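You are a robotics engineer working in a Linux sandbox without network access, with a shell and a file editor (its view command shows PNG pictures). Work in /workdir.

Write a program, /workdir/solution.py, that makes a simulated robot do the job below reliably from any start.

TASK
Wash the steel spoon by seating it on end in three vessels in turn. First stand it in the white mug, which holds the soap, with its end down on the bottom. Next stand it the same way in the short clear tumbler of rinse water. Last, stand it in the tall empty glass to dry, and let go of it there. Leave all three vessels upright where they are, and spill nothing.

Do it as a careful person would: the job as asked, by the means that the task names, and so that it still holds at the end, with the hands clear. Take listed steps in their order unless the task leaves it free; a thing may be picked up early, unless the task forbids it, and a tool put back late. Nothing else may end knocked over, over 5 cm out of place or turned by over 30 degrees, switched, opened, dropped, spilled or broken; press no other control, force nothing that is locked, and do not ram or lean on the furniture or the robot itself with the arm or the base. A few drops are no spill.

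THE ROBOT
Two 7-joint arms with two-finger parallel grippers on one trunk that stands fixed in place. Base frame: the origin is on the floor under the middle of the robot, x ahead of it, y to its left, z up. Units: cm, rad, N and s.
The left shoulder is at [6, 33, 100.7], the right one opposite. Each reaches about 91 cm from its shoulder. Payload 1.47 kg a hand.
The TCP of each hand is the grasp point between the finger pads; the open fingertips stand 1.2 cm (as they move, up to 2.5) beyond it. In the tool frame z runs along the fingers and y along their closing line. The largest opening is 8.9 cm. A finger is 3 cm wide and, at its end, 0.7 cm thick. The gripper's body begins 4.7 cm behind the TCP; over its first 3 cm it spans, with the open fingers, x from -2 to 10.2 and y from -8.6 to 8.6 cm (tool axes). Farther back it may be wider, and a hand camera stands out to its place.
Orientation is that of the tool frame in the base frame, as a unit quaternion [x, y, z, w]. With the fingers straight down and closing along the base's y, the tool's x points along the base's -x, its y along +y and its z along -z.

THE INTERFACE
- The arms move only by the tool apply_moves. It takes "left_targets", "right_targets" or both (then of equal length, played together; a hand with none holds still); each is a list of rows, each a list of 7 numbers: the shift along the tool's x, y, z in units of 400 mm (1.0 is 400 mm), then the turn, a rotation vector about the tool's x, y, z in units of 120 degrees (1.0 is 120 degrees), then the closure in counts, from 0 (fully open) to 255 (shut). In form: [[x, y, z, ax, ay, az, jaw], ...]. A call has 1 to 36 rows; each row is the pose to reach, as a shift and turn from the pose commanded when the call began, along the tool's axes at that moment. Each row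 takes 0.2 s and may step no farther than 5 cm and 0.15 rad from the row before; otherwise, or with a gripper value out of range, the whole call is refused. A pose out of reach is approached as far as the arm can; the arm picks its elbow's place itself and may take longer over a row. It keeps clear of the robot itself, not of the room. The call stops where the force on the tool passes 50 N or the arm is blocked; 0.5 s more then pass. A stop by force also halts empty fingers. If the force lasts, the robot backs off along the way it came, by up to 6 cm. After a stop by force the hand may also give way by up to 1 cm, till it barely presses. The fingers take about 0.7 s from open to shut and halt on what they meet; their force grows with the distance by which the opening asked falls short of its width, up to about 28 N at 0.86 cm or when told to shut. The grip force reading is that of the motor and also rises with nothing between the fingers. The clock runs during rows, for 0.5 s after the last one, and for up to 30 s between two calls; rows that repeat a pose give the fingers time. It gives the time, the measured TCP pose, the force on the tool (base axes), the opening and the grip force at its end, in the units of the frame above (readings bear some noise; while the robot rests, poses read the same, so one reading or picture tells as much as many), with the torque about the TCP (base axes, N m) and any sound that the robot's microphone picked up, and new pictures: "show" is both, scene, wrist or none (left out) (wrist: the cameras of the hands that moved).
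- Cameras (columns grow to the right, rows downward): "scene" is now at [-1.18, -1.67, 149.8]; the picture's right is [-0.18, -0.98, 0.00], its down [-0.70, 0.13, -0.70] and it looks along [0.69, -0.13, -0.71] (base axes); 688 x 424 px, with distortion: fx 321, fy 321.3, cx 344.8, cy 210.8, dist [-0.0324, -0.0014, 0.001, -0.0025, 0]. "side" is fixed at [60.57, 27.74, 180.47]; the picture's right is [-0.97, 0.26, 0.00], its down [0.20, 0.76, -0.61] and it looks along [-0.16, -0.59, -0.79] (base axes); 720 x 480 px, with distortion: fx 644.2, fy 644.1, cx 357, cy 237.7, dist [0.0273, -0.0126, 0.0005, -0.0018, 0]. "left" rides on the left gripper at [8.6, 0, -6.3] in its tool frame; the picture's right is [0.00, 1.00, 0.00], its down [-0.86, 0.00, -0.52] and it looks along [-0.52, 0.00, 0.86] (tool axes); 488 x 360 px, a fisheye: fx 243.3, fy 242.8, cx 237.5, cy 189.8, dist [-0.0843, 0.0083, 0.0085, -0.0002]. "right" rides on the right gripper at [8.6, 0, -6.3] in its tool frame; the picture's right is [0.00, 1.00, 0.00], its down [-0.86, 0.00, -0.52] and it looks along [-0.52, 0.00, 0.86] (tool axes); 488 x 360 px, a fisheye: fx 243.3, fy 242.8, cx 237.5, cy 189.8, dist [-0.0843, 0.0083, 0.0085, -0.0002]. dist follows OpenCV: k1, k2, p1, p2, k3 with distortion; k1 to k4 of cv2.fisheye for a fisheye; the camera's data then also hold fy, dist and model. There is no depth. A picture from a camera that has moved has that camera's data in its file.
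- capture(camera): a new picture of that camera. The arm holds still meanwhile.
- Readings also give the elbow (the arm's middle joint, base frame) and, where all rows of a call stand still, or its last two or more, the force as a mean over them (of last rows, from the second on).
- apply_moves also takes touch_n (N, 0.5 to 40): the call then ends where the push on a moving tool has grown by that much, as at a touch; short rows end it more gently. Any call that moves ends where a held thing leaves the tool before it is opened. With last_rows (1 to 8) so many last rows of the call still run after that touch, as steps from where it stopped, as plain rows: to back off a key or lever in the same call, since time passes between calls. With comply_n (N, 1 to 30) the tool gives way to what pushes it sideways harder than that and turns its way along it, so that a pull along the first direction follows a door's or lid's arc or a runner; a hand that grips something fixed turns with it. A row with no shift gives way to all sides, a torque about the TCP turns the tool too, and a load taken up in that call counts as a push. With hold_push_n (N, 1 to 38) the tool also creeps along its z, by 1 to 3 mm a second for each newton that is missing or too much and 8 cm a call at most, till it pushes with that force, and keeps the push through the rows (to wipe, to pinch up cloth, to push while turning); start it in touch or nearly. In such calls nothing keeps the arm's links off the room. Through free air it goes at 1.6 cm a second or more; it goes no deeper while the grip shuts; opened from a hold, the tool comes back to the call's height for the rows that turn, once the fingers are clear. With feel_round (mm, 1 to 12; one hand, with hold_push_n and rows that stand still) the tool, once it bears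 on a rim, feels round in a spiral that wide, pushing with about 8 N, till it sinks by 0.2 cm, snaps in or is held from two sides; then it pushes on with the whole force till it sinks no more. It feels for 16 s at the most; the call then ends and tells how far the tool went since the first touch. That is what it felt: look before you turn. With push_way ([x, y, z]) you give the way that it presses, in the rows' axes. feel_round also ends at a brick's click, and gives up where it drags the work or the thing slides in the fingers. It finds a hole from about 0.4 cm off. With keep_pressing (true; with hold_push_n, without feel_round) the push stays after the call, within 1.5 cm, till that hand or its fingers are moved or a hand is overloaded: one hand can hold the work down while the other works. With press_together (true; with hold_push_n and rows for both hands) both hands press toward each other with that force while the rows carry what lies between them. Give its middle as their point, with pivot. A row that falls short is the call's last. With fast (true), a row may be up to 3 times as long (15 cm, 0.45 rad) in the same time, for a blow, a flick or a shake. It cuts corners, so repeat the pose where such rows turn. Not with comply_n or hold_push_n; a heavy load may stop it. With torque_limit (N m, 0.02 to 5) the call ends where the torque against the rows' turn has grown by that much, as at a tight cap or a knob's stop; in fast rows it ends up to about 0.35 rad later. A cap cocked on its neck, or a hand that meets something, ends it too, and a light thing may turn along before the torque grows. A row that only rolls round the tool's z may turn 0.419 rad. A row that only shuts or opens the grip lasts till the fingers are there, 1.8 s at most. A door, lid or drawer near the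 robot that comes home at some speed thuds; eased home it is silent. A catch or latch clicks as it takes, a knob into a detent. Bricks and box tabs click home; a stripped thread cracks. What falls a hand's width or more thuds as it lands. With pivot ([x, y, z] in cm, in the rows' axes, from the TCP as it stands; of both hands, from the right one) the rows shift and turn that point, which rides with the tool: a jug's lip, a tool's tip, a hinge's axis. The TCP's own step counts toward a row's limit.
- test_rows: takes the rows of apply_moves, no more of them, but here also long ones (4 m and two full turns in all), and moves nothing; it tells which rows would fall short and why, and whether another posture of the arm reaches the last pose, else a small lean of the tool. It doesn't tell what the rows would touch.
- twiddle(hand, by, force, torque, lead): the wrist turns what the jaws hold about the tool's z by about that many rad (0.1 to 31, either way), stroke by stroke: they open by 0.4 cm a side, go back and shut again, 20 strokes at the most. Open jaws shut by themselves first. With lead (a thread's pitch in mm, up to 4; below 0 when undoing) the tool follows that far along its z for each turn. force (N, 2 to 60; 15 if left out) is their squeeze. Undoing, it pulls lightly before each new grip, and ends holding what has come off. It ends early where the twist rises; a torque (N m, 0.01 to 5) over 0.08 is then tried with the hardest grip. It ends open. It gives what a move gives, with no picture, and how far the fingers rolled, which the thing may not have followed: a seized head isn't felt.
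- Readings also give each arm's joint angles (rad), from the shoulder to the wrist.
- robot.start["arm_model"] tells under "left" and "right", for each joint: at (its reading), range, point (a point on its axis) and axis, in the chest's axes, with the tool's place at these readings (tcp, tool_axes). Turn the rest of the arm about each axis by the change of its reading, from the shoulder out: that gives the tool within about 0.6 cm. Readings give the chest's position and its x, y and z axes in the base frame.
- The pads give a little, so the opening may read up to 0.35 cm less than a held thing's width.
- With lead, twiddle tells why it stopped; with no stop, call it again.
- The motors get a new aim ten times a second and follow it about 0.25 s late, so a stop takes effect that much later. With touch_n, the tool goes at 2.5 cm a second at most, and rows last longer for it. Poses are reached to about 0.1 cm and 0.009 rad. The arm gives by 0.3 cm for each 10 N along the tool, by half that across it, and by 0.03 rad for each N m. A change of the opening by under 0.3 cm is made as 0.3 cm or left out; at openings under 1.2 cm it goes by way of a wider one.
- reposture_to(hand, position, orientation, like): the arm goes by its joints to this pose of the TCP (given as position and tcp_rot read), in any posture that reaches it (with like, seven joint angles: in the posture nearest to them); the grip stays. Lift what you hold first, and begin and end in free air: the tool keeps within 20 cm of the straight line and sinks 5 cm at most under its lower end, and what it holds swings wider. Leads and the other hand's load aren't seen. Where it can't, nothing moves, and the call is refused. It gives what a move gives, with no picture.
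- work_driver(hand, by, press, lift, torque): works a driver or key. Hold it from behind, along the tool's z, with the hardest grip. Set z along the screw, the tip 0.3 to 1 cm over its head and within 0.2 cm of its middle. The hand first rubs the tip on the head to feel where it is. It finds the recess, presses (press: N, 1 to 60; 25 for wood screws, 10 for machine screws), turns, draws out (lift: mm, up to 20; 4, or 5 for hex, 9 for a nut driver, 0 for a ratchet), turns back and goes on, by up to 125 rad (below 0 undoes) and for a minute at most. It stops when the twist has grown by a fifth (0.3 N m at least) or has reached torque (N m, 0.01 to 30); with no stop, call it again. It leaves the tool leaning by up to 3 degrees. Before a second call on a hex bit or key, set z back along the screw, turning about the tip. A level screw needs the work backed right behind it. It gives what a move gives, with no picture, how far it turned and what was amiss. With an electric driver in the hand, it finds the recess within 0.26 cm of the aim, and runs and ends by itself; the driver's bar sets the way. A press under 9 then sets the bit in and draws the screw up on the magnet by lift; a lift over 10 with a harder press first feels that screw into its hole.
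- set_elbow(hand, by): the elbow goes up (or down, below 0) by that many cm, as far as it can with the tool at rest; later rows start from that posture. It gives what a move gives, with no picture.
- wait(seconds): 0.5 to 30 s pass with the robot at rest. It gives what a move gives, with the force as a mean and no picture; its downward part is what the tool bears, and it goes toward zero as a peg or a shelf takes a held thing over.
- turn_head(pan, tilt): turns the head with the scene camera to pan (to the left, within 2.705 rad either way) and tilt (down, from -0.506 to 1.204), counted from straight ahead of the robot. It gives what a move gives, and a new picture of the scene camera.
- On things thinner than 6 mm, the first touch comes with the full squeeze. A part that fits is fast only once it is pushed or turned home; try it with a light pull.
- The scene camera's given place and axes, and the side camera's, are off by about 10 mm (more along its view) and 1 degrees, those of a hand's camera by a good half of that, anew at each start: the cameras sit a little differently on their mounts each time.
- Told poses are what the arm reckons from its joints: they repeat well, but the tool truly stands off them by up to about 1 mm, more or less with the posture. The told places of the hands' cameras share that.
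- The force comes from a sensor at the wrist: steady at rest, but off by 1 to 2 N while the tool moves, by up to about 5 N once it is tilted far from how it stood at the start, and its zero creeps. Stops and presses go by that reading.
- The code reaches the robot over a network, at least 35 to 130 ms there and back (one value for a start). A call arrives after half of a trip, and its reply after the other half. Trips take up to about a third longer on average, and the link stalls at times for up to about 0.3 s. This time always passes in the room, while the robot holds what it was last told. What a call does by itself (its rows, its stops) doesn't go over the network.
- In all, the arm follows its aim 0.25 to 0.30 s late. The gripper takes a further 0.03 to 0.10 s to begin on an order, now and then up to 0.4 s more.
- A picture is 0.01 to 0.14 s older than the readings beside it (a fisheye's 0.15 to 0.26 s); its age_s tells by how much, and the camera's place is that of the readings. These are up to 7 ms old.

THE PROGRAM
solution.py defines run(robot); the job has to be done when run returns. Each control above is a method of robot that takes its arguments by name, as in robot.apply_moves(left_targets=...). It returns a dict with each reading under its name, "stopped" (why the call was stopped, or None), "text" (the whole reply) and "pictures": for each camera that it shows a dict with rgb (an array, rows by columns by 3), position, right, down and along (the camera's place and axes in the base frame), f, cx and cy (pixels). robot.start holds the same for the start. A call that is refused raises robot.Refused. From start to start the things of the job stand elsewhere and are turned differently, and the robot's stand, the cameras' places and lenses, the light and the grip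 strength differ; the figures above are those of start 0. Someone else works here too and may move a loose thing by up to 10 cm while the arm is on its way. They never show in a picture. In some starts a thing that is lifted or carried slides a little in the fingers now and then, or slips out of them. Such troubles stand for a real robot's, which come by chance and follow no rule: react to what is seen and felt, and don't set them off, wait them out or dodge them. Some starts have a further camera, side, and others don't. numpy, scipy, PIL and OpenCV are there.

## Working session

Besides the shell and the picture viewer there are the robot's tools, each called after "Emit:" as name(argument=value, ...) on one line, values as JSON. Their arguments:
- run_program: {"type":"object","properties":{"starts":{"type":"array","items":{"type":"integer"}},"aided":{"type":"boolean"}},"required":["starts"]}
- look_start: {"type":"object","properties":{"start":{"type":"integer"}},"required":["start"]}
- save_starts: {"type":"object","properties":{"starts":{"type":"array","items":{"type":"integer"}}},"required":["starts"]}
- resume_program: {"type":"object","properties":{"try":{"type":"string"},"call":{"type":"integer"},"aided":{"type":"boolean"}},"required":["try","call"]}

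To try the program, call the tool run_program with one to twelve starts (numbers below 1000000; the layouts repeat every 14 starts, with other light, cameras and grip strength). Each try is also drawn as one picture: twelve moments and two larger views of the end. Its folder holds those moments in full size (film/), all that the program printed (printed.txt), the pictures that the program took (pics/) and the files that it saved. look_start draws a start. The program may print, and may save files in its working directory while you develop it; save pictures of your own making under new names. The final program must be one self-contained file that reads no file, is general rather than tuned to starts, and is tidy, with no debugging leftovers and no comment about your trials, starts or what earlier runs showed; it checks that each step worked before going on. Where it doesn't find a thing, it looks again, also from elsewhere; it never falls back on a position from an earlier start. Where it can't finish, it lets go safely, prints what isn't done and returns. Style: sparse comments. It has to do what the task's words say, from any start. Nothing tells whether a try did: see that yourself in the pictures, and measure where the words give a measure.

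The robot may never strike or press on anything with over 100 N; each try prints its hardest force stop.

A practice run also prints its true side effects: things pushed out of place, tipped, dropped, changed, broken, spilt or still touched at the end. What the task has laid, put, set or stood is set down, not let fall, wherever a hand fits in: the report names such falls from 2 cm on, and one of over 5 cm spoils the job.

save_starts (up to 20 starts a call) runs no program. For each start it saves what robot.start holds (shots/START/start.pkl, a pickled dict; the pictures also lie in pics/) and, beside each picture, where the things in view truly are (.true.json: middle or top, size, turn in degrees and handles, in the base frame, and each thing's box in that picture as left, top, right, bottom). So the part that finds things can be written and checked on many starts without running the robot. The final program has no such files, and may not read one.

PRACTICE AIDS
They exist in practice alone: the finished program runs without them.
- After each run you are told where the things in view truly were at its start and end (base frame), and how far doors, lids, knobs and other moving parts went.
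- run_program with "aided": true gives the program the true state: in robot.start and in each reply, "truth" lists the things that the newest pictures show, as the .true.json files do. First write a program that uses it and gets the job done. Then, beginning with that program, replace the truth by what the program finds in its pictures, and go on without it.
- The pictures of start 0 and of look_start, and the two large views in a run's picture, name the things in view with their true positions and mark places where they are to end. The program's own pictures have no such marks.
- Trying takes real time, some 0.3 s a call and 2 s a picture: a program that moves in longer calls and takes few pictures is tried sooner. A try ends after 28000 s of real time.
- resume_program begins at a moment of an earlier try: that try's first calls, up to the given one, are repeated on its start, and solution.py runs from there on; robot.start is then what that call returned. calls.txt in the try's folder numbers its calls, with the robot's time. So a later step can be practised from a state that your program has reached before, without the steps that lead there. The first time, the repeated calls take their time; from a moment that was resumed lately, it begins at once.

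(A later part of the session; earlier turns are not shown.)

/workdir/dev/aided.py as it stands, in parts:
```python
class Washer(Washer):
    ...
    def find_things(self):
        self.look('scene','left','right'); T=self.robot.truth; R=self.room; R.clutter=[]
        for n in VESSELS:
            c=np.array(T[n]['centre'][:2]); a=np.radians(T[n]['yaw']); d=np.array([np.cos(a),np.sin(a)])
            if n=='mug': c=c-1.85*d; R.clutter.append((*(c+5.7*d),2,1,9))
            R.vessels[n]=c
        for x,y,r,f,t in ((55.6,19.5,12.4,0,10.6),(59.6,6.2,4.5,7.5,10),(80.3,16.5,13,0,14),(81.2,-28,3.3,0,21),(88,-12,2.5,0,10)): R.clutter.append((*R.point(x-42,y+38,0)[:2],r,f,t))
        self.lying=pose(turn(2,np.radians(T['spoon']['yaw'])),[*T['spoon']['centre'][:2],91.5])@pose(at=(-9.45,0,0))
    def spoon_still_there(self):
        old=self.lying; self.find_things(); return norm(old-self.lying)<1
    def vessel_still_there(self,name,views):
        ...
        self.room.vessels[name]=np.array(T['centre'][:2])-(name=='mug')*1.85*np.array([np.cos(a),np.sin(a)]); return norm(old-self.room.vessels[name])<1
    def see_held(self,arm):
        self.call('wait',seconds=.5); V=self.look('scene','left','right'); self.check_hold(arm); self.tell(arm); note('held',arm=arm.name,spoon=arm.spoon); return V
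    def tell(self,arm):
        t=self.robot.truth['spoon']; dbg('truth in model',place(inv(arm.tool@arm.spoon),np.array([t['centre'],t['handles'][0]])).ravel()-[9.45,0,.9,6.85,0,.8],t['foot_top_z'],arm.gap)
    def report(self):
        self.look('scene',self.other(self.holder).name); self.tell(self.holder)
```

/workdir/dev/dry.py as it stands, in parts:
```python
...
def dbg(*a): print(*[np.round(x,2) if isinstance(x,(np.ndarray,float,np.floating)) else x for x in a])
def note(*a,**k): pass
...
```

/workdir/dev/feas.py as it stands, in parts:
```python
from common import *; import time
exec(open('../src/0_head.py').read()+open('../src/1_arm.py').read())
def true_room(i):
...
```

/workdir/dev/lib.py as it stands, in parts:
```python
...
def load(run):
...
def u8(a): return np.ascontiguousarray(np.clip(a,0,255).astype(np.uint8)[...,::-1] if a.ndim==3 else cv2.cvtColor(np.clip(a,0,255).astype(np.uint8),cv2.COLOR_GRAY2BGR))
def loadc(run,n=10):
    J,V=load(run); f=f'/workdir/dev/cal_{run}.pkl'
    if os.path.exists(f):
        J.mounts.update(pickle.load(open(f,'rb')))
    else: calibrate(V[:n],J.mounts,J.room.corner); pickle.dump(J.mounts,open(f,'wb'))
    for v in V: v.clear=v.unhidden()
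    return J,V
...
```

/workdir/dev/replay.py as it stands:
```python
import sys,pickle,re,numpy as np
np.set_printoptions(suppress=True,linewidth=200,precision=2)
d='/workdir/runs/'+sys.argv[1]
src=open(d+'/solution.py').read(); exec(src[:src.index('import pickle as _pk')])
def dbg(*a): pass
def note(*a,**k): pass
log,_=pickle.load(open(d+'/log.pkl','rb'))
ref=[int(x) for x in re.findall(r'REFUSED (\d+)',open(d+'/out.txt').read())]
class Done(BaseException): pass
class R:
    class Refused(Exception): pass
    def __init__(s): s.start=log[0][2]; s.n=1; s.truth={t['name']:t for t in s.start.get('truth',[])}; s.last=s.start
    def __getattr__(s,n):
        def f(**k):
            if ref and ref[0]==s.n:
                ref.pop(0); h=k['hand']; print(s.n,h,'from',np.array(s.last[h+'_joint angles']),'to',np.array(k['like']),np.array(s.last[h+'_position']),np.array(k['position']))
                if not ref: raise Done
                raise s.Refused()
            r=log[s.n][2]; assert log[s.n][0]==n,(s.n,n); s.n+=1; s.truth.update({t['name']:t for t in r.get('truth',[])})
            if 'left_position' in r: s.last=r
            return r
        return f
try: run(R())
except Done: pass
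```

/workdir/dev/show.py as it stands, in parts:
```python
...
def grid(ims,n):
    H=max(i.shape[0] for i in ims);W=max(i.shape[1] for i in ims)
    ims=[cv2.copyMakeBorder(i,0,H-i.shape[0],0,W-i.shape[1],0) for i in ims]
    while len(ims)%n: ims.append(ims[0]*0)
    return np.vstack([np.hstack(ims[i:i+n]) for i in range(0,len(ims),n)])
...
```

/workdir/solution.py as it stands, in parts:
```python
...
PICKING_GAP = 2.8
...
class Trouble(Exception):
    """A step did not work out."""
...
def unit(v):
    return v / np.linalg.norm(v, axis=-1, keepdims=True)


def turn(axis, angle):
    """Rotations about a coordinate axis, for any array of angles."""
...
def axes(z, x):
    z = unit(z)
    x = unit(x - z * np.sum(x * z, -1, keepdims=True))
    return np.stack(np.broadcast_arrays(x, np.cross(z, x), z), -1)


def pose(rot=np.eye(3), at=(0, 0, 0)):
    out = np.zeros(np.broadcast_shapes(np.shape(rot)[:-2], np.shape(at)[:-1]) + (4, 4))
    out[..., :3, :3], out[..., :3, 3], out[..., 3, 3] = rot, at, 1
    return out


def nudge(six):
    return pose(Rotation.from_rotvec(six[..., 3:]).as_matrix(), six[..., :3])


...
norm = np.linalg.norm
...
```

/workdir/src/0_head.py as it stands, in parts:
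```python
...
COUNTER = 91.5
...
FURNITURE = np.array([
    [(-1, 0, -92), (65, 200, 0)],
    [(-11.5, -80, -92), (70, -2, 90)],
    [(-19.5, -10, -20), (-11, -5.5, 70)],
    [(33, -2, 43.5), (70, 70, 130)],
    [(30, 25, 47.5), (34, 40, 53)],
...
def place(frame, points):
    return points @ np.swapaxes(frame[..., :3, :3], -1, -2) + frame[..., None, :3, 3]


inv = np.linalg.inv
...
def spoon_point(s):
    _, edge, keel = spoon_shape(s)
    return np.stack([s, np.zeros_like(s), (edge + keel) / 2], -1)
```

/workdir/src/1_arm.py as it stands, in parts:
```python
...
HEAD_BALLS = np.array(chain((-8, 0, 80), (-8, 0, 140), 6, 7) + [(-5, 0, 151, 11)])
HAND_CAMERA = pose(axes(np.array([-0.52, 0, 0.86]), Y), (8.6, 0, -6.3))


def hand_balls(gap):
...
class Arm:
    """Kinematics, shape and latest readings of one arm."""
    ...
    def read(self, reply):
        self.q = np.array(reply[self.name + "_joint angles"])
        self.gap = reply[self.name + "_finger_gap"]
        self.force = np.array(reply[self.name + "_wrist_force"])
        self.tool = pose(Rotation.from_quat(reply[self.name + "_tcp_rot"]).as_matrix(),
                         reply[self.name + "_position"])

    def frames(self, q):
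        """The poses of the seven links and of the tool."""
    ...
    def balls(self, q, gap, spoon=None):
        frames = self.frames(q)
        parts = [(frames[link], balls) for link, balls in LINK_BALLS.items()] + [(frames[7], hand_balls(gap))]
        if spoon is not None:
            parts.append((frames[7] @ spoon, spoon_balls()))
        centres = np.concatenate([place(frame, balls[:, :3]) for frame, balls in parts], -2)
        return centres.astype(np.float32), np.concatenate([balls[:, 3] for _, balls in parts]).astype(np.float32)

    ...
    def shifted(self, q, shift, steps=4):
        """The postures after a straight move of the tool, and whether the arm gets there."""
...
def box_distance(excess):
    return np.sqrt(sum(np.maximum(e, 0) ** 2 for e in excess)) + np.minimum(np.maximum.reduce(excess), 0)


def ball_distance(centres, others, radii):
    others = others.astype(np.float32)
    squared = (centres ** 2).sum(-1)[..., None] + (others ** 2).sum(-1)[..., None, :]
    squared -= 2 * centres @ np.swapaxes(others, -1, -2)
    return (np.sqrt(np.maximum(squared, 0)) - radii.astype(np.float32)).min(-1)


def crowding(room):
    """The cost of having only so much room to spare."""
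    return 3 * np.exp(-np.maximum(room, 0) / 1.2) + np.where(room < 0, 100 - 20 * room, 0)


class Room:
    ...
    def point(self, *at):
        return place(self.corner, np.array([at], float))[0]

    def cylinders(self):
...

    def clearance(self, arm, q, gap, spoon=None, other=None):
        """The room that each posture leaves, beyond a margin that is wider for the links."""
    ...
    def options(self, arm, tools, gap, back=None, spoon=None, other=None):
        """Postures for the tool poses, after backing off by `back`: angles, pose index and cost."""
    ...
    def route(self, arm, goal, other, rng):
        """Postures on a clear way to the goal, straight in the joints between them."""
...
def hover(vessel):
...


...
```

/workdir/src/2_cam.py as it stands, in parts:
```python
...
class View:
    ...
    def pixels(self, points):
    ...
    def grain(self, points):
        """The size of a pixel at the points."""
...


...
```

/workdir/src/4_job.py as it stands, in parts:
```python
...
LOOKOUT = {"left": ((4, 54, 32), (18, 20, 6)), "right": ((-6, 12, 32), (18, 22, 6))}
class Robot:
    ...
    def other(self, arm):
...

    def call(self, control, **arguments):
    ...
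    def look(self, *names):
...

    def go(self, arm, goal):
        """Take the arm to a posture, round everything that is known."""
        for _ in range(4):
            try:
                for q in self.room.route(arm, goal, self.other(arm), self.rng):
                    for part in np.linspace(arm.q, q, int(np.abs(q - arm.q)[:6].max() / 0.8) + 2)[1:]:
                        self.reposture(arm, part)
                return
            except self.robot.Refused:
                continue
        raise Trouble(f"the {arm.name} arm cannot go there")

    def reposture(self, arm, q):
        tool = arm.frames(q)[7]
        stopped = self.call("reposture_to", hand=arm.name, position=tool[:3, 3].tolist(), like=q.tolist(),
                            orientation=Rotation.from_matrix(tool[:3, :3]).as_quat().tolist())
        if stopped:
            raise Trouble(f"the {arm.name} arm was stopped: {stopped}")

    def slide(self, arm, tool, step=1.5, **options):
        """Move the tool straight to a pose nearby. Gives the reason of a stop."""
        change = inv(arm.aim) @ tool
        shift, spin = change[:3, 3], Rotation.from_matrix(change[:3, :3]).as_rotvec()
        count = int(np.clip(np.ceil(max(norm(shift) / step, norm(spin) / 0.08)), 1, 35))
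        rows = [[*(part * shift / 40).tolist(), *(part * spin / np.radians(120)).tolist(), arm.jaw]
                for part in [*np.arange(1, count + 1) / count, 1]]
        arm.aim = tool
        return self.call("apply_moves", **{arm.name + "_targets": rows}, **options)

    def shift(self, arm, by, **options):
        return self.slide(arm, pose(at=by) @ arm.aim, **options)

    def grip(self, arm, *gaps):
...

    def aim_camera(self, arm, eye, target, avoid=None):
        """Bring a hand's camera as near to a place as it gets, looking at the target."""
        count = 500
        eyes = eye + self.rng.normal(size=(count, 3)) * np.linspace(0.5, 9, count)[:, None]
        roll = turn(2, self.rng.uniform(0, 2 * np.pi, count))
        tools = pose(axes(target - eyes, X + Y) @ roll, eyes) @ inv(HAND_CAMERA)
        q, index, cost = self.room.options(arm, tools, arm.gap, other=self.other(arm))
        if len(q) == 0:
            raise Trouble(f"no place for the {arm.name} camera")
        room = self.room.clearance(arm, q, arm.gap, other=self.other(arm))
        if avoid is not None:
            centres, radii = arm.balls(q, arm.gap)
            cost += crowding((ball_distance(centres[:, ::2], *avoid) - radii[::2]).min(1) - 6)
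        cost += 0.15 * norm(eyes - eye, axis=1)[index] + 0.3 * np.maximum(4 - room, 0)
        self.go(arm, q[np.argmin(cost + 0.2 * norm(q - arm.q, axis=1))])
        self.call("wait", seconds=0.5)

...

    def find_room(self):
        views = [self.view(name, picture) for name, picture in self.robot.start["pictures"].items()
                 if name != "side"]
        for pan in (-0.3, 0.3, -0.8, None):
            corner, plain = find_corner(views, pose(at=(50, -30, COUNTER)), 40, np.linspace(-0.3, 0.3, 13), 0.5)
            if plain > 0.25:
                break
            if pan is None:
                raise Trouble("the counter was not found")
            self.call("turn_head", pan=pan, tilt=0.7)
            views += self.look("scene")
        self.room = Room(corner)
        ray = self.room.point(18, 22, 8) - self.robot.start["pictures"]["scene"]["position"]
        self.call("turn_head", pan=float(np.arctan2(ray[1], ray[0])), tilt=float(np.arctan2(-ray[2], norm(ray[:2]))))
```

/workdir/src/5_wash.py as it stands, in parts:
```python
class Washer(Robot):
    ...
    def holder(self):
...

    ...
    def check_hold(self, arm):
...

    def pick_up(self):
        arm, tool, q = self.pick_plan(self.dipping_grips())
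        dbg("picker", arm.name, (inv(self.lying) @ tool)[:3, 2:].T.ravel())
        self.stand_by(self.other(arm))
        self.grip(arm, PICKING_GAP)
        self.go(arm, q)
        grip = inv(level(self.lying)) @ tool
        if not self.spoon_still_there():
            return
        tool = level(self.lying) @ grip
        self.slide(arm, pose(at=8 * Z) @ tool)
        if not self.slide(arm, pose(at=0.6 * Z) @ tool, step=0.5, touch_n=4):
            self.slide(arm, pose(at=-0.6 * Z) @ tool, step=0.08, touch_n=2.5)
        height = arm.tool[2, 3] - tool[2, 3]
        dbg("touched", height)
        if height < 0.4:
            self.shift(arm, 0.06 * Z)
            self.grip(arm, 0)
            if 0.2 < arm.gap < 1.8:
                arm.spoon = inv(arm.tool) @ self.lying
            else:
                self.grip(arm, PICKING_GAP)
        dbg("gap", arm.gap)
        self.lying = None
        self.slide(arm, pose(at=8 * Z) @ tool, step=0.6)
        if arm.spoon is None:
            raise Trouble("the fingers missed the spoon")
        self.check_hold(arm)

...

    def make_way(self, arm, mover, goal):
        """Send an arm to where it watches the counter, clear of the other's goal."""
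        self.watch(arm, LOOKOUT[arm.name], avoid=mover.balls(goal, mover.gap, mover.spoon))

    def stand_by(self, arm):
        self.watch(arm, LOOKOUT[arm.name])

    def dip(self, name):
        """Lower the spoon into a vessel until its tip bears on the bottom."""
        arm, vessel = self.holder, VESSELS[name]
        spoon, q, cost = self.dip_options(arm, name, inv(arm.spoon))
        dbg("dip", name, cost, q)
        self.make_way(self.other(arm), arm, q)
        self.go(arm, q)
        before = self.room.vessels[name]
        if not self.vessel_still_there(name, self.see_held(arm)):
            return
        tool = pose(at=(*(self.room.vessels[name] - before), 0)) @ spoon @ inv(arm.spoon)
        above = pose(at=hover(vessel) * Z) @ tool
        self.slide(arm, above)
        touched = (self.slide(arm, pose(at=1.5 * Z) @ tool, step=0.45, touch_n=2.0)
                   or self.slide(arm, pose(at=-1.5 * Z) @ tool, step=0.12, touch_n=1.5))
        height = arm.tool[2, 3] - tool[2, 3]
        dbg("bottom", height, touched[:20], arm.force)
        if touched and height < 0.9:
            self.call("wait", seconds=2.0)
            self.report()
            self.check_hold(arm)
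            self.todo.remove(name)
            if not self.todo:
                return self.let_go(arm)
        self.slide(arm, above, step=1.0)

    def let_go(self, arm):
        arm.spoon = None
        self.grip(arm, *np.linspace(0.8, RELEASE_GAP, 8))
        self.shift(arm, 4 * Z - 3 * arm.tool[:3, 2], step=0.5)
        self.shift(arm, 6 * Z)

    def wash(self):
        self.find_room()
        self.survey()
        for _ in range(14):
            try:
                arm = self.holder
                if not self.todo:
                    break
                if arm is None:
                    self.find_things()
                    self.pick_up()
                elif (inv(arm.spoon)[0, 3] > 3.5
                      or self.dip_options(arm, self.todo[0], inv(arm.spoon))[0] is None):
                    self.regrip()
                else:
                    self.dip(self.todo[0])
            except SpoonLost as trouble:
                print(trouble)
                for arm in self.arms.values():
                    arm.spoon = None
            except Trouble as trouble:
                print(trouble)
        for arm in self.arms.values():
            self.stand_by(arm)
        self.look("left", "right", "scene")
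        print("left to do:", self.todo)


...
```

```bash
cd /workdir/dev; cat > e6.py <<'E'
from lib import *
rows=[]
for run in ('006_start1','006_start3','006_start9','006_start10'):
    log,_=pickle.load(open(f'../runs/{run}/log.pkl','rb')); last=log[0][2]
    A={h:Arm(h,last) for h in ('left','right')}
    for n,(name,k,r) in enumerate(log):
        if name=='reposture_to':
            h=k['hand']; q0=np.array(last[h+'_joint angles']); q1=np.array(k['like']); T0,T1=A[h].frames(q0)[7],A[h].frames(q1)[7]
            ang=Rotation.from_matrix(T0[:3,:3].T@T1[:3,:3]).magnitude()
            mid=A[h].frames((q0+q1)/2)[7][:3,3]-(T0+T1)[:3,3]/2
            rows.append((abs(q1-q0)[6],run[9:],n,h,round(ang,2),last[h+'_finger_gap'],round(r['time']-last['time'],1),round(float(np.abs(np.array(r[h+'_joint angles'])-q1).max()),2),q0,q1))
        if 'left_position' in r: last=r
rows.sort(key=lambda r:-r[0])
print(len(rows))
for r in rows[:40]: print(round(r[0],2),*r[1:])
print(log[2][2]['text'])
E
python3 e6.py
```

```text
227
3.15 9 33 right 3.08 8.88 4.8 0.07 [ 1.71  0.92 -2.09  1.73  1.16  1.47 -0.83] [ 2.04  0.78 -2.43  1.84  0.62  1.68  2.32]
3.14 10 30 right 2.89 8.88 4.9 0.01 [-1.44 -0.48  1.44  1.67  0.88  1.1  -0.92] [-0.83 -0.7   0.85  1.9   0.32  1.29  2.22]
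2.58 1 31 right 2.9 8.88 4.6 0.5 [ 1.83  0.79 -2.09  1.88  1.15  1.35 -1.13] [ 1.39  1.48 -2.65  1.94  1.15  2.08  1.45]
2.16 3 30 right 2.06 8.9 4.9 0.25 [ 1.41  0.91 -1.39  1.04  0.91  1.   -0.14] [ 1.7   1.05 -1.82  1.16  0.63  1.44  2.01]
1.71 3 6 left 1.5 8.9 3.0 0.04 [ 0.4   0.37 -0.6   1.21  0.95  1.63 -2.01] [ 0.33  0.64 -0.38  0.83  0.62  1.23 -0.3 ]
1.68 9 173 right 1.66 3.39 3.3 0.01 [ 0.15 -0.69  0.17  2.23  0.29  0.89  0.5 ] [-0.28 -0.75  0.46  2.22  0.01  1.1   2.18]
1.66 9 187 right 1.6 3.39 3.2 0.01 [ 0.35 -0.36 -0.13  2.19 -0.06  0.29  0.17] [-0.27 -0.93  0.48  2.4   0.01  0.92  1.83]
1.51 9 95 right 1.66 3.39 2.6 0.02 [ 1.61  0.85 -2.35  1.7   0.84  1.92  2.19] [ 1.99  0.8  -2.35  1.98  0.97  1.23  0.68]
1.51 9 96 right 1.49 3.39 2.4 0.04 [ 1.98  0.81 -2.35  1.98  0.99  1.25  0.67] [ 2.38  0.75 -2.36  2.27  1.1   0.55 -0.83]
1.46 9 107 right 1.25 3.39 2.4 0.09 [ 2.36  0.88 -2.44  2.18  0.78  1.    0.55] [ 2.45  0.83 -2.51  2.08  0.32  1.27  2.01]
1.43 9 106 right 1.14 3.39 2.9 0.05 [ 2.36  0.86 -2.41  2.29  1.13  0.67 -0.84] [ 2.41  0.84 -2.46  2.19  0.72  0.97  0.58]
1.33 9 224 right 1.39 3.39 2.2 0.02 [ 0.06 -0.73  0.09  2.42 -2.51 -0.07 -1.29] [ 0.73 -0.47 -0.3   2.51 -2.55  0.49  0.03]
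1.3 3 78 right 0.72 0.35 2.2 0.04 [ 1.23  0.69 -0.9   1.42 -1.97  0.46  0.79] [ 1.57  0.57 -0.87  1.38 -1.29  1.11 -0.51]
1.28 9 175 left 1.12 0.73 2.3 0.0 [ 1.14  0.19 -0.59  1.78  1.19  0.61  0.23] [ 0.87  0.79 -0.66  0.99  1.38  0.98  1.51]
1.27 9 223 right 1.56 3.39 2.2 0.06 [-0.62 -0.99  0.5   2.33 -2.57 -0.64 -2.5 ] [ 0.06 -0.73  0.1   2.42 -2.56 -0.07 -1.24]
1.26 1 151 right 1.93 0.15 3.5 0.01 [ 1.94  0.58 -1.83  1.54 -0.03  1.38  0.93] [ 1.96  0.78 -2.38  1.81  0.62  1.65  2.2 ]
1.21 1 61 left 2.01 0.69 2.7 0.12 [ 1.4   0.62 -1.41  1.55  1.57  1.17  1.36] [ 1.54  0.37 -1.15  1.96  2.26  1.05  2.57]
1.16 3 79 right 1.0 0.35 2.1 0.06 [ 1.55  0.56 -0.84  1.37 -1.31  1.12 -0.51] [ 1.23  0.54 -0.76  1.23 -0.87  1.32 -1.66]
1.04 9 154 right 1.41 3.39 2.6 0.05 [ 0.7   0.53 -1.23  1.06  1.25  2.12  0.11] [ 1.11  0.72 -1.79  1.39  1.09  2.05  1.16]
1.04 10 40 left 1.3 2.8 2.6 0.07 [-0.69  0.61  1.09  1.31  0.61  1.47 -2.57] [-1.34  0.14  1.17  1.3   0.7   1.41 -1.53]
1.04 9 220 right 1.26 3.39 2.1 0.02 [-0.24 -0.82  0.39  2.4  -2.39 -0.24 -1.49] [-0.64 -1.    0.49  2.33 -2.55 -0.65 -2.53]
1.02 9 155 right 1.27 3.39 2.0 0.01 [ 1.13  0.67 -1.75  1.39  1.04  2.01  1.18] [ 1.52  0.9  -2.36  1.71  0.92  1.98  2.2 ]
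1.0 3 9 left 1.1 8.9 2.4 0.01 [ 0.35  0.64 -0.43  0.84  0.65  1.23 -0.32] [ 0.32  0.38 -0.11  1.19  0.61  1.31 -1.32]
1.0 9 91 right 1.36 3.39 2.4 0.02 [ 1.28  0.13 -1.27  1.52  0.74  1.39  0.14] [ 1.39  0.53 -1.82  1.6   0.84  1.69  1.13]
0.99 9 92 right 1.22 3.39 2.0 0.11 [ 1.4   0.52 -1.81  1.61  0.82  1.68  1.14] [ 1.5   0.93 -2.37  1.69  0.93  2.    2.13]
0.98 9 176 right 1.03 3.39 1.9 0.02 [-0.28 -0.75  0.46  2.22  0.01  1.1   2.18] [ 0.06 -0.54  0.14  2.2  -0.05  0.69  1.19]
0.98 3 18 right 1.16 8.9 3.6 0.04 [ 1.06 -0.23 -0.39  1.41 -0.1   1.95 -2.5 ] [ 1.62 -0.41 -0.18  0.76  0.13  1.64 -1.52]
0.96 9 177 right 1.0 3.39 1.9 0.04 [ 0.04 -0.54  0.15  2.2  -0.03  0.68  1.18] [ 0.4  -0.33 -0.18  2.17 -0.11  0.28  0.21]
0.95 3 15 left 1.27 8.9 3.5 0.0 [-0.07  0.19 -0.23  1.55  0.92  1.24 -1.59] [ 0.16 -0.35 -0.31  2.21  1.21  0.72 -0.64]
0.93 10 12 left 0.44 8.88 3.1 0.02 [ 0.58  0.57  0.18  0.96  0.28  1.11 -0.82] [-0.05  0.48  0.27  1.08  0.62  1.48 -1.75]
0.92 9 219 right 1.23 3.39 2.3 0.12 [ 0.14 -0.66  0.27  2.52 -2.01  0.16 -0.69] [-0.25 -0.83  0.38  2.43 -2.28 -0.24 -1.61]
0.91 10 42 left 0.38 2.8 2.6 0.02 [-1.76 -0.22  1.28  1.47  0.74  1.25 -0.65] [-1.8  -0.99  1.78  1.17  0.86  1.22  0.26]
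0.9 9 94 left 1.35 0.76 2.1 0.01 [ 0.63  0.44 -0.21  1.42  0.96  0.74  0.24] [0.37 0.59 0.43 1.38 1.28 0.34 1.14]
0.9 9 208 right 1.18 3.39 1.8 0.02 [-0.29 -0.81  0.38  2.4  -2.28 -0.3  -1.55] [ 0.11 -0.66  0.28  2.52 -2.03  0.13 -0.65]
0.89 9 203 right 1.26 3.39 2.3 0.01 [ 0.3  -0.61 -0.16  2.36 -2.15 -0.02 -0.67] [-0.21 -0.79  0.17  2.31 -2.34 -0.38 -1.55]
0.88 9 204 right 1.3 3.39 1.8 0.04 [-0.22 -0.79  0.17  2.31 -2.33 -0.39 -1.56] [-0.72 -0.97  0.5   2.27 -2.53 -0.74 -2.44]
0.88 1 24 right 1.1 8.88 2.3 0.08 [ 0.46  0.32 -0.45  1.04  0.29  2.   -2.69] [ 0.84  0.43 -1.07  1.23  0.62  1.72 -1.81]
0.88 9 207 right 1.2 3.39 1.8 0.02 [-0.69 -0.96  0.5   2.26 -2.57 -0.73 -2.4 ] [-0.29 -0.81  0.39  2.39 -2.3  -0.3  -1.53]
0.87 10 41 left 1.11 2.8 1.8 0.08 [-1.29  0.12  1.1   1.3   0.73  1.42 -1.54] [-1.83 -0.27  1.31  1.46  0.8   1.29 -0.67]
0.85 1 25 right 1.15 8.88 1.8 0.06 [ 0.79  0.41 -0.99  1.23  0.58  1.71 -1.79] [ 1.22  0.55 -1.69  1.43  0.94  1.44 -0.94]
time: 3.6
left_position: [50.1, -3.29, 121.12]
left_tcp_rot: [-0.235, 0.954, -0.178, -0.058]
left_wrist_force: [-0.3, -0.3, -0.8]
left_ft_torque: [0.01, -0.05, 0.04]
left_finger_gap: 8.88
left_grasp_force: 0.0
left_joint angles: [0.34, 0.295, 0.284, 1.056, 0.241, 1.604, -2.019]
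left_elbow: [18.1, 27.19, 127.29]
right_position: [32.59, -21.7, 128.32]
right_tcp_rot: [0.0, 1.0, 0.0, -0.001]
right_wrist_force: [0.1, 0.1, -0.1]
right_ft_torque: [-0.01, 0.02, -0.01]
right_finger_gap: 8.88
right_grasp_force: 0.2
right_joint angles: [1.365, -0.464, -0.534, 1.419, -0.267, 2.114, -2.403]
right_elbow: [6.8, -42.42, 128.9]
chest position: [0.01, -0.01, 100.71]
chest axes: [[1.0, 0.0, 0.0], [0.0, 1.0, 0.0], [0.0, 0.0, 1.0]]
head pan, tilt: [-0.222, 0.668]
```

```bash
cd /workdir/dev; sed -e 's/^                if not ref: raise Done/                probe(h,np.array(k["like"]))\n                if not ref: raise Done/' -e 's/^try: run(R())/try: W=Washer(R()); W.wash()/' replay.py > replay2.py; cat > pre.txt <<'E'
def probe(h,q1):
    a=W.arms[h]; o=W.other(a); R=W.room; q=np.linspace(a.q,q1,11); c,r=a.balls(q,a.gap,a.spoon); l=np.moveaxis(place(inv(R.corner),c),-1,0)
    G={f'box{i}':box_distance([np.maximum(A-v,v-B) for v,A,B in zip(l,*b)]) for i,b in enumerate(FURNITURE.tolist())}
    x,y,z=np.moveaxis(c,-1,0)
    for i,(cx,cy,ra,f,t) in enumerate(R.cylinders()): G[f'cyl{i} r{ra} t{t}']=box_distance([np.hypot(x-cx,y-cy)-ra,np.maximum(z-COUNTER-t,COUNTER+f-z)])
    G['other']=ball_distance(c,*o.balls(o.q,o.gap)); out=[]
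    for k,g in G.items():
        g=g-r; i,j=np.unravel_index(g.argmin(),g.shape); out.append((round(float(g.min()),1),k,int(i),int(j)))
    print('    ',a.spoon is not None,len(r),sorted(out)[:3])
E
sed -i '/^class Done/r pre.txt' replay2.py; python3 replay2.py 006_start9 | uniq | awk '!s[$0]++'; python3 replay2.py 006_start3
```

```text
57 left from [ 1.02  0.91 -0.75  0.9   0.28  0.99  0.55] to [ 1.16  0.47 -0.77  1.37  0.93  0.98  1.77] [ 70.65  -9.66 102.37] [ 59.9  -12.41 111.68]
     True 75 [(3.8, 'cyl7 r4.0 t9.2', 3, 65), (5.3, 'box5', 0, 74), (5.3, 'cyl2 r4.5 t10', 0, 65)]
the left arm cannot go there
60 left from [ 1.02  0.91 -0.75  0.91  0.28  0.99  0.55] to [ 1.44  0.31 -0.92  1.66  0.91  0.67  2.24] [ 70.64  -9.64 102.38] [ 58.49 -10.37 111.96]
     True 75 [(3.7, 'cyl7 r4.0 t9.2', 2, 65), (4.7, 'cyl2 r4.5 t10', 8, 74), (5.3, 'box5', 0, 74)]
58 left from [ 0.26  0.63 -0.32  0.89  0.63  0.92  0.35] to [0.1  0.66 0.24 1.01 1.3  1.03 1.48] [ 82.5   20.91 119.72] [ 74.4   -1.63 121.66]
     True 75 [(2.9, 'cyl8 r4.6 t15.0', 6, 65), (5.9, 'box1', 10, 65), (6.9, 'box3', 0, 60)]
76 right from [ 1.05  0.81 -0.85  1.02 -2.04 -0.42  2.24] to [ 1.08  0.74 -0.83  1.27 -1.86  0.07  0.89] [ 66.74  15.93 107.58] [ 74.26   8.09 109.82]
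     True 75 [(3.9, 'cyl8 r4.6 t15.0', 10, 22), (4.5, 'cyl7 r4.0 t9.2', 0, 63), (5.3, 'other', 2, 73)]
76 right from [ 1.05  0.81 -0.85  1.02 -2.04 -0.42  2.24] to [ 1.01  0.87 -0.96  1.03 -1.7  -0.17  0.91] [ 66.74  15.93 107.58] [ 75.3   10.82 112.3 ]
     True 75 [(4.5, 'cyl7 r4.0 t9.2', 0, 63), (4.9, 'other', 3, 73), (5.6, 'box2', 10, 9)]
```

```bash
cd /workdir/dev; cat > e5.py <<'E'
from lib import *
ims=[]
for run in ('006_start3','006_start10'):
    J,V=loadc(run)
    for n,tag,k in J.notes:
        S=None
        for v in V:
            if n-3<v.n<=n:
                S=v.tools[k['arm']]@k['spoon']; c=v.pixels(place(S,spoon_point(np.array([10.]))))[0]
                im=u8(255*(v.rgb/255)**.7)
                if v.name==k['arm']: im=cv2.resize(im[:,64:424],(320,320))
                else:
                    w=int(np.clip(34/v.grain(S[:3,3]),100,360)); im=cv2.resize(cv2.getRectSubPix(im,(w,w),tuple(map(float,c))),(320,320),interpolation=cv2.INTER_CUBIC)
                cv2.putText(im,f'{J.i} {v.n} {v.name}',(5,20),0,.6,(0,255,255),2); ims.append(im)
cv2.imwrite('m0.png',grid(ims,6))
E
python3 e5.py
```

```text
(no output)
```

View /workdir/dev/m0.png

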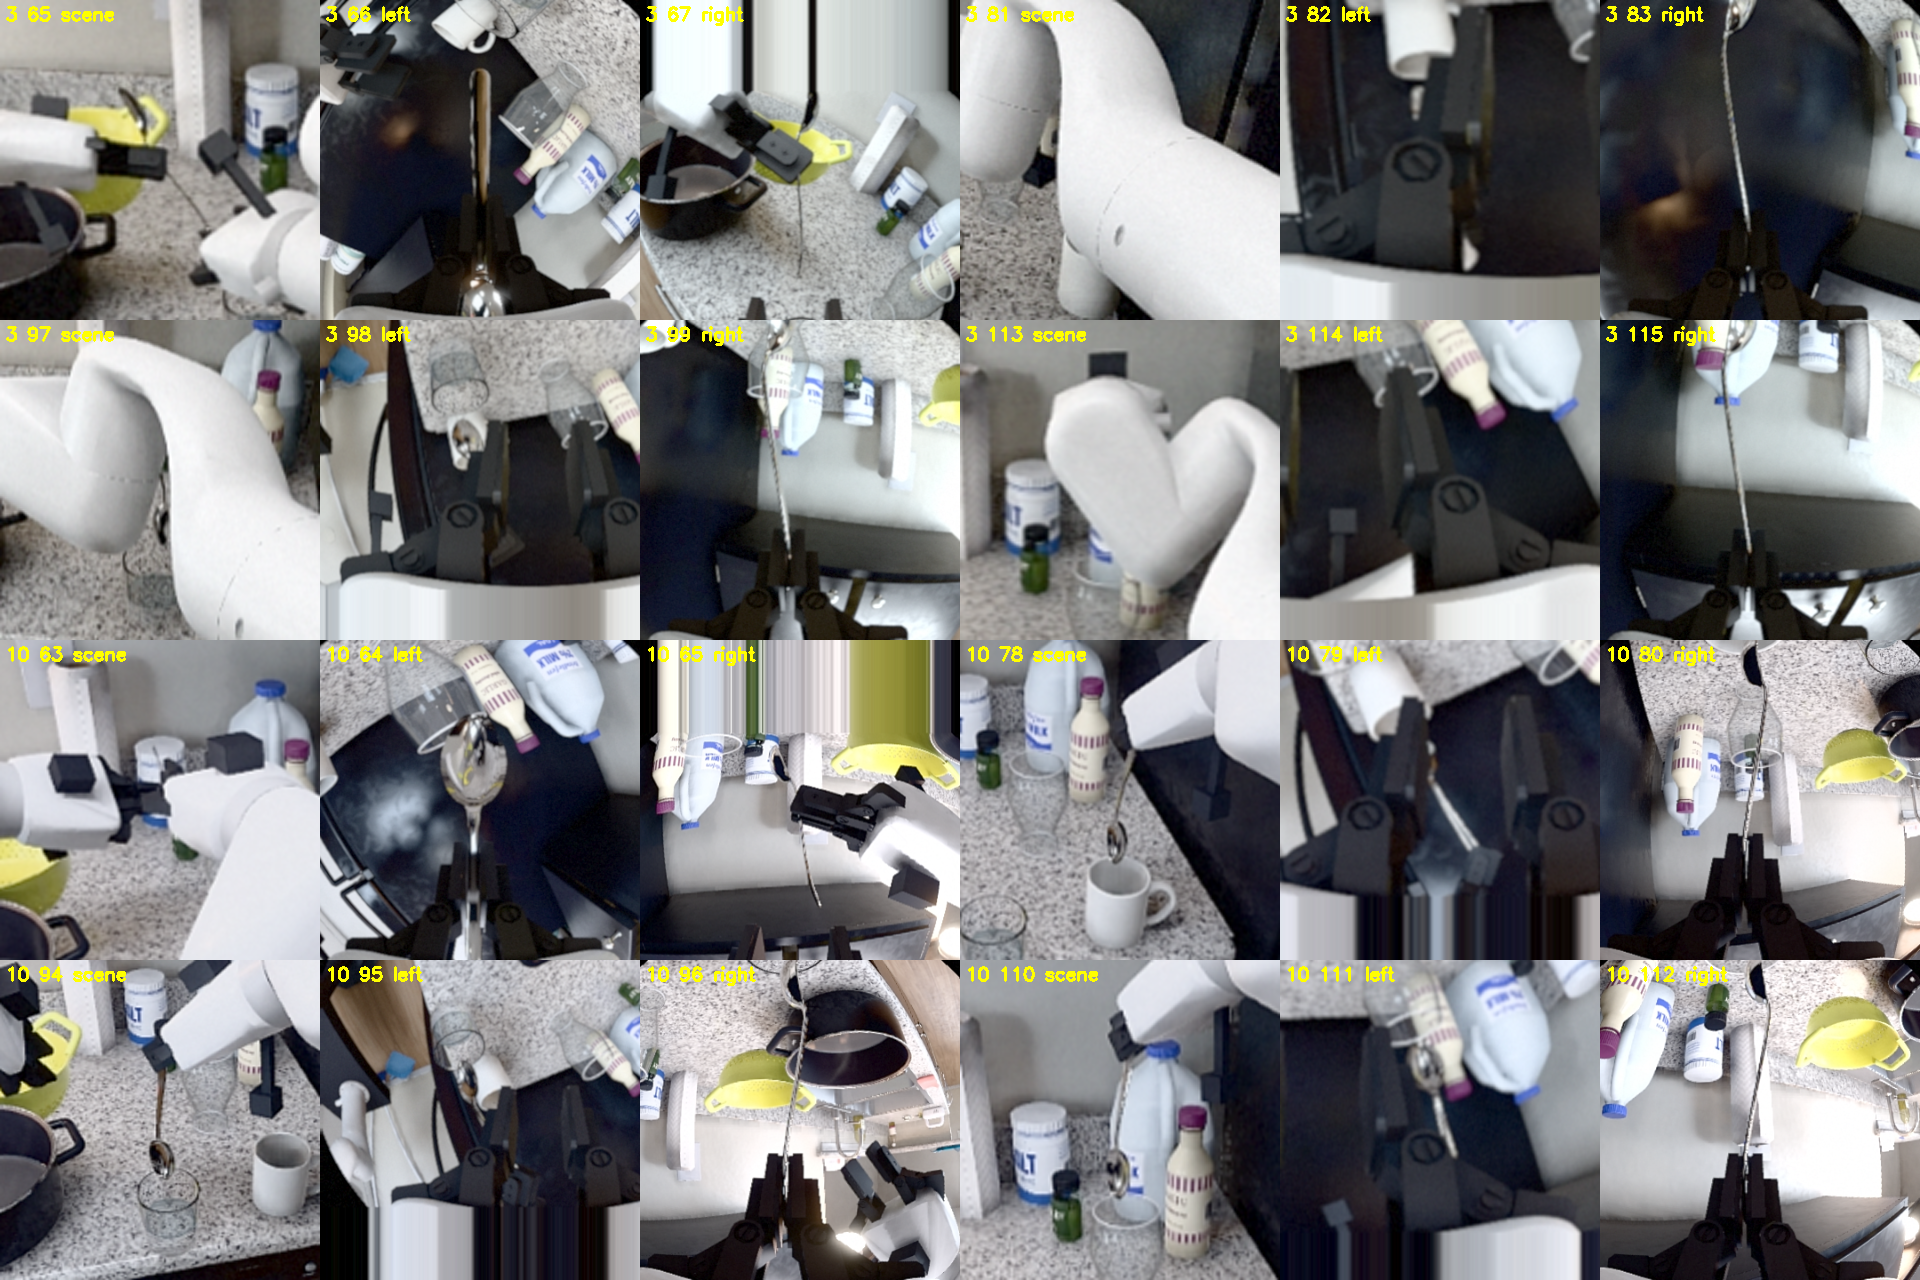

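```bash
cd /workdir; python3 - <<'E'
import re
def sub(f,a,b):
    s=open(f).read(); assert s.count(a)==1,(f,a[:40],s.count(a)); open(f,'w').write(s.replace(a,b))
def between(f,a,b,new):
    s=open(f).read(); i=s.index(a); j=s.index(b,i); open(f,'w').write(s[:i]+new+s[j:])
sub('src/1_arm.py','(8.6, 0, -6.3))\n','(8.6, 0, -6.3))\nSIGHT = HAND_CAMERA @ pose(turn(0, 0.3))\n')
between('src/4_job.py','    def go(self','    def shift(self','''    def go(self, arm, goal):
        """Take the arm to a posture, round everything that is known."""
        stride = 0.9 if arm.spoon is None else 0.6
        for q in self.room.route(arm, goal, self.other(arm), self.rng):
            for part in np.linspace(arm.q, q, int(np.abs(q - arm.q).max() / stride) + 2)[1:]:
                self.reposture(arm, part)

    def reposture(self, arm, q):
        tool = arm.frames(q)[7]
        try:
            stopped = self.call("reposture_to", hand=arm.name, position=tool[:3, 3].tolist(), like=q.tolist(),
                                orientation=Rotation.from_matrix(tool[:3, :3]).as_quat().tolist())
        except self.robot.Refused:
            stopped = self.follow(arm, arm.frames(np.linspace(arm.q, q, 25)[1:])[7], touch_n=8)
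        if stopped:
            raise Trouble(f"the {arm.name} arm was stopped: {stopped}")

    def follow(self, arm, tools, **options):
        """Move the tool through a row of poses. Gives the reason of a stop."""
        changes = inv(arm.aim) @ tools
        spins = Rotation.from_matrix(changes[:, :3, :3]).as_rotvec() / np.radians(120)
        rows = [row + [arm.jaw] for row in np.hstack([changes[:, :3, 3] / 40, spins]).tolist()]
        arm.aim = tools[-1]
        return self.call("apply_moves", **{arm.name + "_targets": rows + rows[-1:]}, **options)

    def slide(self, arm, tool, step=1.5, **options):
        change = inv(arm.aim) @ tool
        six = np.concatenate([change[:3, 3], Rotation.from_matrix(change[:3, :3]).as_rotvec()])
        count = int(np.clip(np.ceil(max(norm(six[:3]) / step, norm(six[3:]) / 0.08)), 1, 35))
        return self.follow(arm, arm.aim @ nudge(np.linspace(0, six, count + 1)[1:]), **options)

''')
between('src/4_job.py','    def aim_camera(self','    def find_room(self','''    def aim_camera(self, arm, eyes, penalty, target, avoid=None):
        """Bring a hand's camera to the best of some places, looking at the target."""
        roll = turn(2, self.rng.uniform(0, 2 * np.pi, len(eyes)))
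        tools = pose(axes(target - eyes, X + Y) @ roll, eyes) @ inv(SIGHT)
        q, index, cost = self.room.options(arm, tools, arm.gap, other=self.other(arm))
        if len(q) == 0:
            raise Trouble(f"no place for the {arm.name} camera")
        room = self.room.clearance(arm, q, arm.gap, other=self.other(arm))
        if avoid is not None:
            centres, radii = arm.balls(q, arm.gap)
            cost += crowding((ball_distance(centres[:, ::2], *avoid) - radii[::2]).min(1) - 6)
        cost += penalty[index] + 0.3 * np.maximum(4 - room, 0)
        self.go(arm, q[np.argmin(cost + 0.3 * norm(q - arm.q, axis=1))])
        self.call("wait", seconds=0.5)

    def watch(self, arm, station, avoid=None):
        eye, target = (self.room.point(*at) for at in station)
        offsets = self.rng.normal(size=(500, 3)) * np.linspace(0.5, 9, 500)[:, None]
        self.aim_camera(arm, eye + offsets, 0.15 * norm(offsets, axis=1), target, avoid)

    def observe(self, arm, target, facing, avoid):
        """Look down at the target past the other arm, as nearly along `facing` as can be."""
        bearing, rise, reach = self.rng.uniform((0, 0.2, 24), (2 * np.pi, 0.9, 50), (3000, 3)).T
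        rays = turn(2, bearing) @ turn(1, -rise) @ X
        eyes = target + rays * reach[:, None]
        blocked = np.maximum(5 - ball_distance(np.linspace(target, eyes, 8)[1:], *avoid).min(0), 0)
        penalty = 0.08 * np.abs(reach - 30) + 4 * (1 - np.abs(rays @ facing)) + 3 * np.abs(rise - 0.55) + blocked
        free = np.nonzero(place(inv(self.room.corner), eyes)[:, 1] > 4)[0]
        best = free[np.argsort(penalty[free])[:900]]
        self.aim_camera(arm, eyes[best], penalty[best], target, avoid)

''')
f='src/5_wash.py'
sub(f,'''        self.stand_by(self.other(arm))
        self.grip(arm, PICKING_GAP)''','''        self.make_way(self.other(arm), arm, q)
        self.grip(arm, PICKING_GAP)''')
sub(f,'''        if not self.slide(arm, pose(at=0.6 * Z) @ tool, step=0.5, touch_n=4):
            self.slide(arm, pose(at=-0.6 * Z) @ tool, step=0.08, touch_n=2.5)
        height = arm.tool[2, 3] - tool[2, 3]
        dbg("touched", height)
        if height < 0.4:''','''        if not self.slide(arm, pose(at=0.6 * Z) @ tool, step=0.5, touch_n=4):
            self.slide(arm, pose(at=-0.6 * Z) @ tool, step=0.08, touch_n=2.5)
        height = arm.tool[2, 3] - tool[2, 3]
        dbg("touched", height)
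        if height < 0.4 and self.spoon_still_there():''')
between(f,'    def make_way(self','    def stand_by','''    def make_way(self, arm, mover, goal):
        """Send an arm to where it watches the counter, if it is near the other's goal."""
        avoid = mover.balls(goal, mover.gap, mover.spoon)
        centres, radii = arm.balls(arm.q, arm.gap)
        if (ball_distance(centres, *avoid) - radii).min() < 6:
            self.watch(arm, LOOKOUT[arm.name], avoid)

''')
sub(f,'''        self.make_way(self.other(arm), arm, q)
        self.go(arm, q)
        before''','''        bowl = place(spoon, spoon_point(np.array([14.0])))[0] + hover(vessel) * Z
        self.observe(self.other(arm), bowl, spoon[:3, 2], arm.balls(q, arm.gap))
        self.go(arm, q)
        before''')
sub(f,'if touched and height < 0.9:','if touched and -0.7 < height < 0.9:')
sub(f,'''        self.shift(arm, 6 * Z)
''','''        self.shift(arm, 6 * Z)
        self.look("scene", "left", "right")
''')
f='dev/aided.py'
between(f,'    def see_held','    def tell','''    def see_held(self,arm):
        S=arm.tool@arm.spoon; ray=place(S,spoon_point(np.array([9.])))[0]-(self.other(arm).tool@HAND_CAMERA)[:3,3]
        d=unit(np.cross(ray,S[:3,0])); ds=np.array([3.5*d+Z,-3.5*d+Z,2*Z])
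        q,ok=arm.shifted(np.tile(arm.q,(3,1)),ds); room=np.where(ok,self.room.clearance(arm,q,arm.gap,arm.spoon,self.other(arm)),-9)
        d=ds[np.argmax(np.minimum(room,[3,3,0]))]; home=arm.aim
        self.shift(arm,d); self.look('scene','left','right'); self.slide(arm,home)
        V=self.look('scene','left','right'); self.check_hold(arm); self.tell(arm); note('held',arm=arm.name,spoon=arm.spoon); return V
''')
sub(f,"old=self.lying; self.find_things(); return norm(old-self.lying)<1","old=self.lying; self.call('wait',seconds=.5); self.find_things(); note('lying',old=old); return norm(old-self.lying)<1")
sub(f,"self.look('scene',self.other(self.holder).name); self.tell(self.holder)","self.look('scene','left','right'); self.tell(self.holder); note('bottom',arm=self.holder.name,spoon=self.holder.spoon)")
sub('src/5_wash.py','range(14):','range(9):')
E
cd dev; cat ../src/[0-9]_*.py aided.py rec.py > ../solution.py; timeout 500 python3 dry.py 2 4 2>&1 | cut -c1-150 | tail -40
```

```text
===== 2
pick 2.94
picker left [-0.41  0.   -0.91  8.15  0.    2.89]
touched -0.0
gap 0.3
meeting 4.02 [ 8.44 33.99 27.86 25.22 36.77 19.55]
taken 0.3 0.3 [0. 0. 0.] [-0.  0.  0.]
dip mug 0.5 [ 0.93  0.42 -0.88  1.23 -0.51  1.34 -1.94]
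bottom -0.0 touch [0. 0. 0.]
dip tumbler 0.08 [ 1.3   0.39 -0.98  1.27 -0.55  1.55 -1.76]
bottom -0.0 touch [0. 0. 0.]
dip tall glass 1.13 [ 0.78  0.6  -0.72  0.83 -0.1   1.09 -2.59]
bottom -0.0 touch [0. 0. 0.]
left to do: []
71 15.243186712265015
===== 4
pick 4.95
picker left [ 0.67  0.   -0.74  7.94  0.    2.86]
touched -0.0
gap 0.3
meeting 4.49 [14.93 26.53 16.72 32.48 22.12 11.13]
taken 0.3 0.3 [0. 0. 0.] [-0.  0. -0.]
dip mug 0.6 [-1.86 -0.86  1.55  1.42 -0.37  1.71 -1.72]
bottom -0.0 touch [0. 0. 0.]
dip tumbler 0.19 [-1.32 -0.53  1.94  1.4  -0.68  1.94 -1.46]
bottom -0.0 touch [0. 0. 0.]
dip tall glass 0.83 [-1.67 -0.38  1.72  1.54 -0.82  1.14 -1.78]
bottom -0.0 touch [0. 0. 0.]
left to do: []
70 13.777501106262207
```

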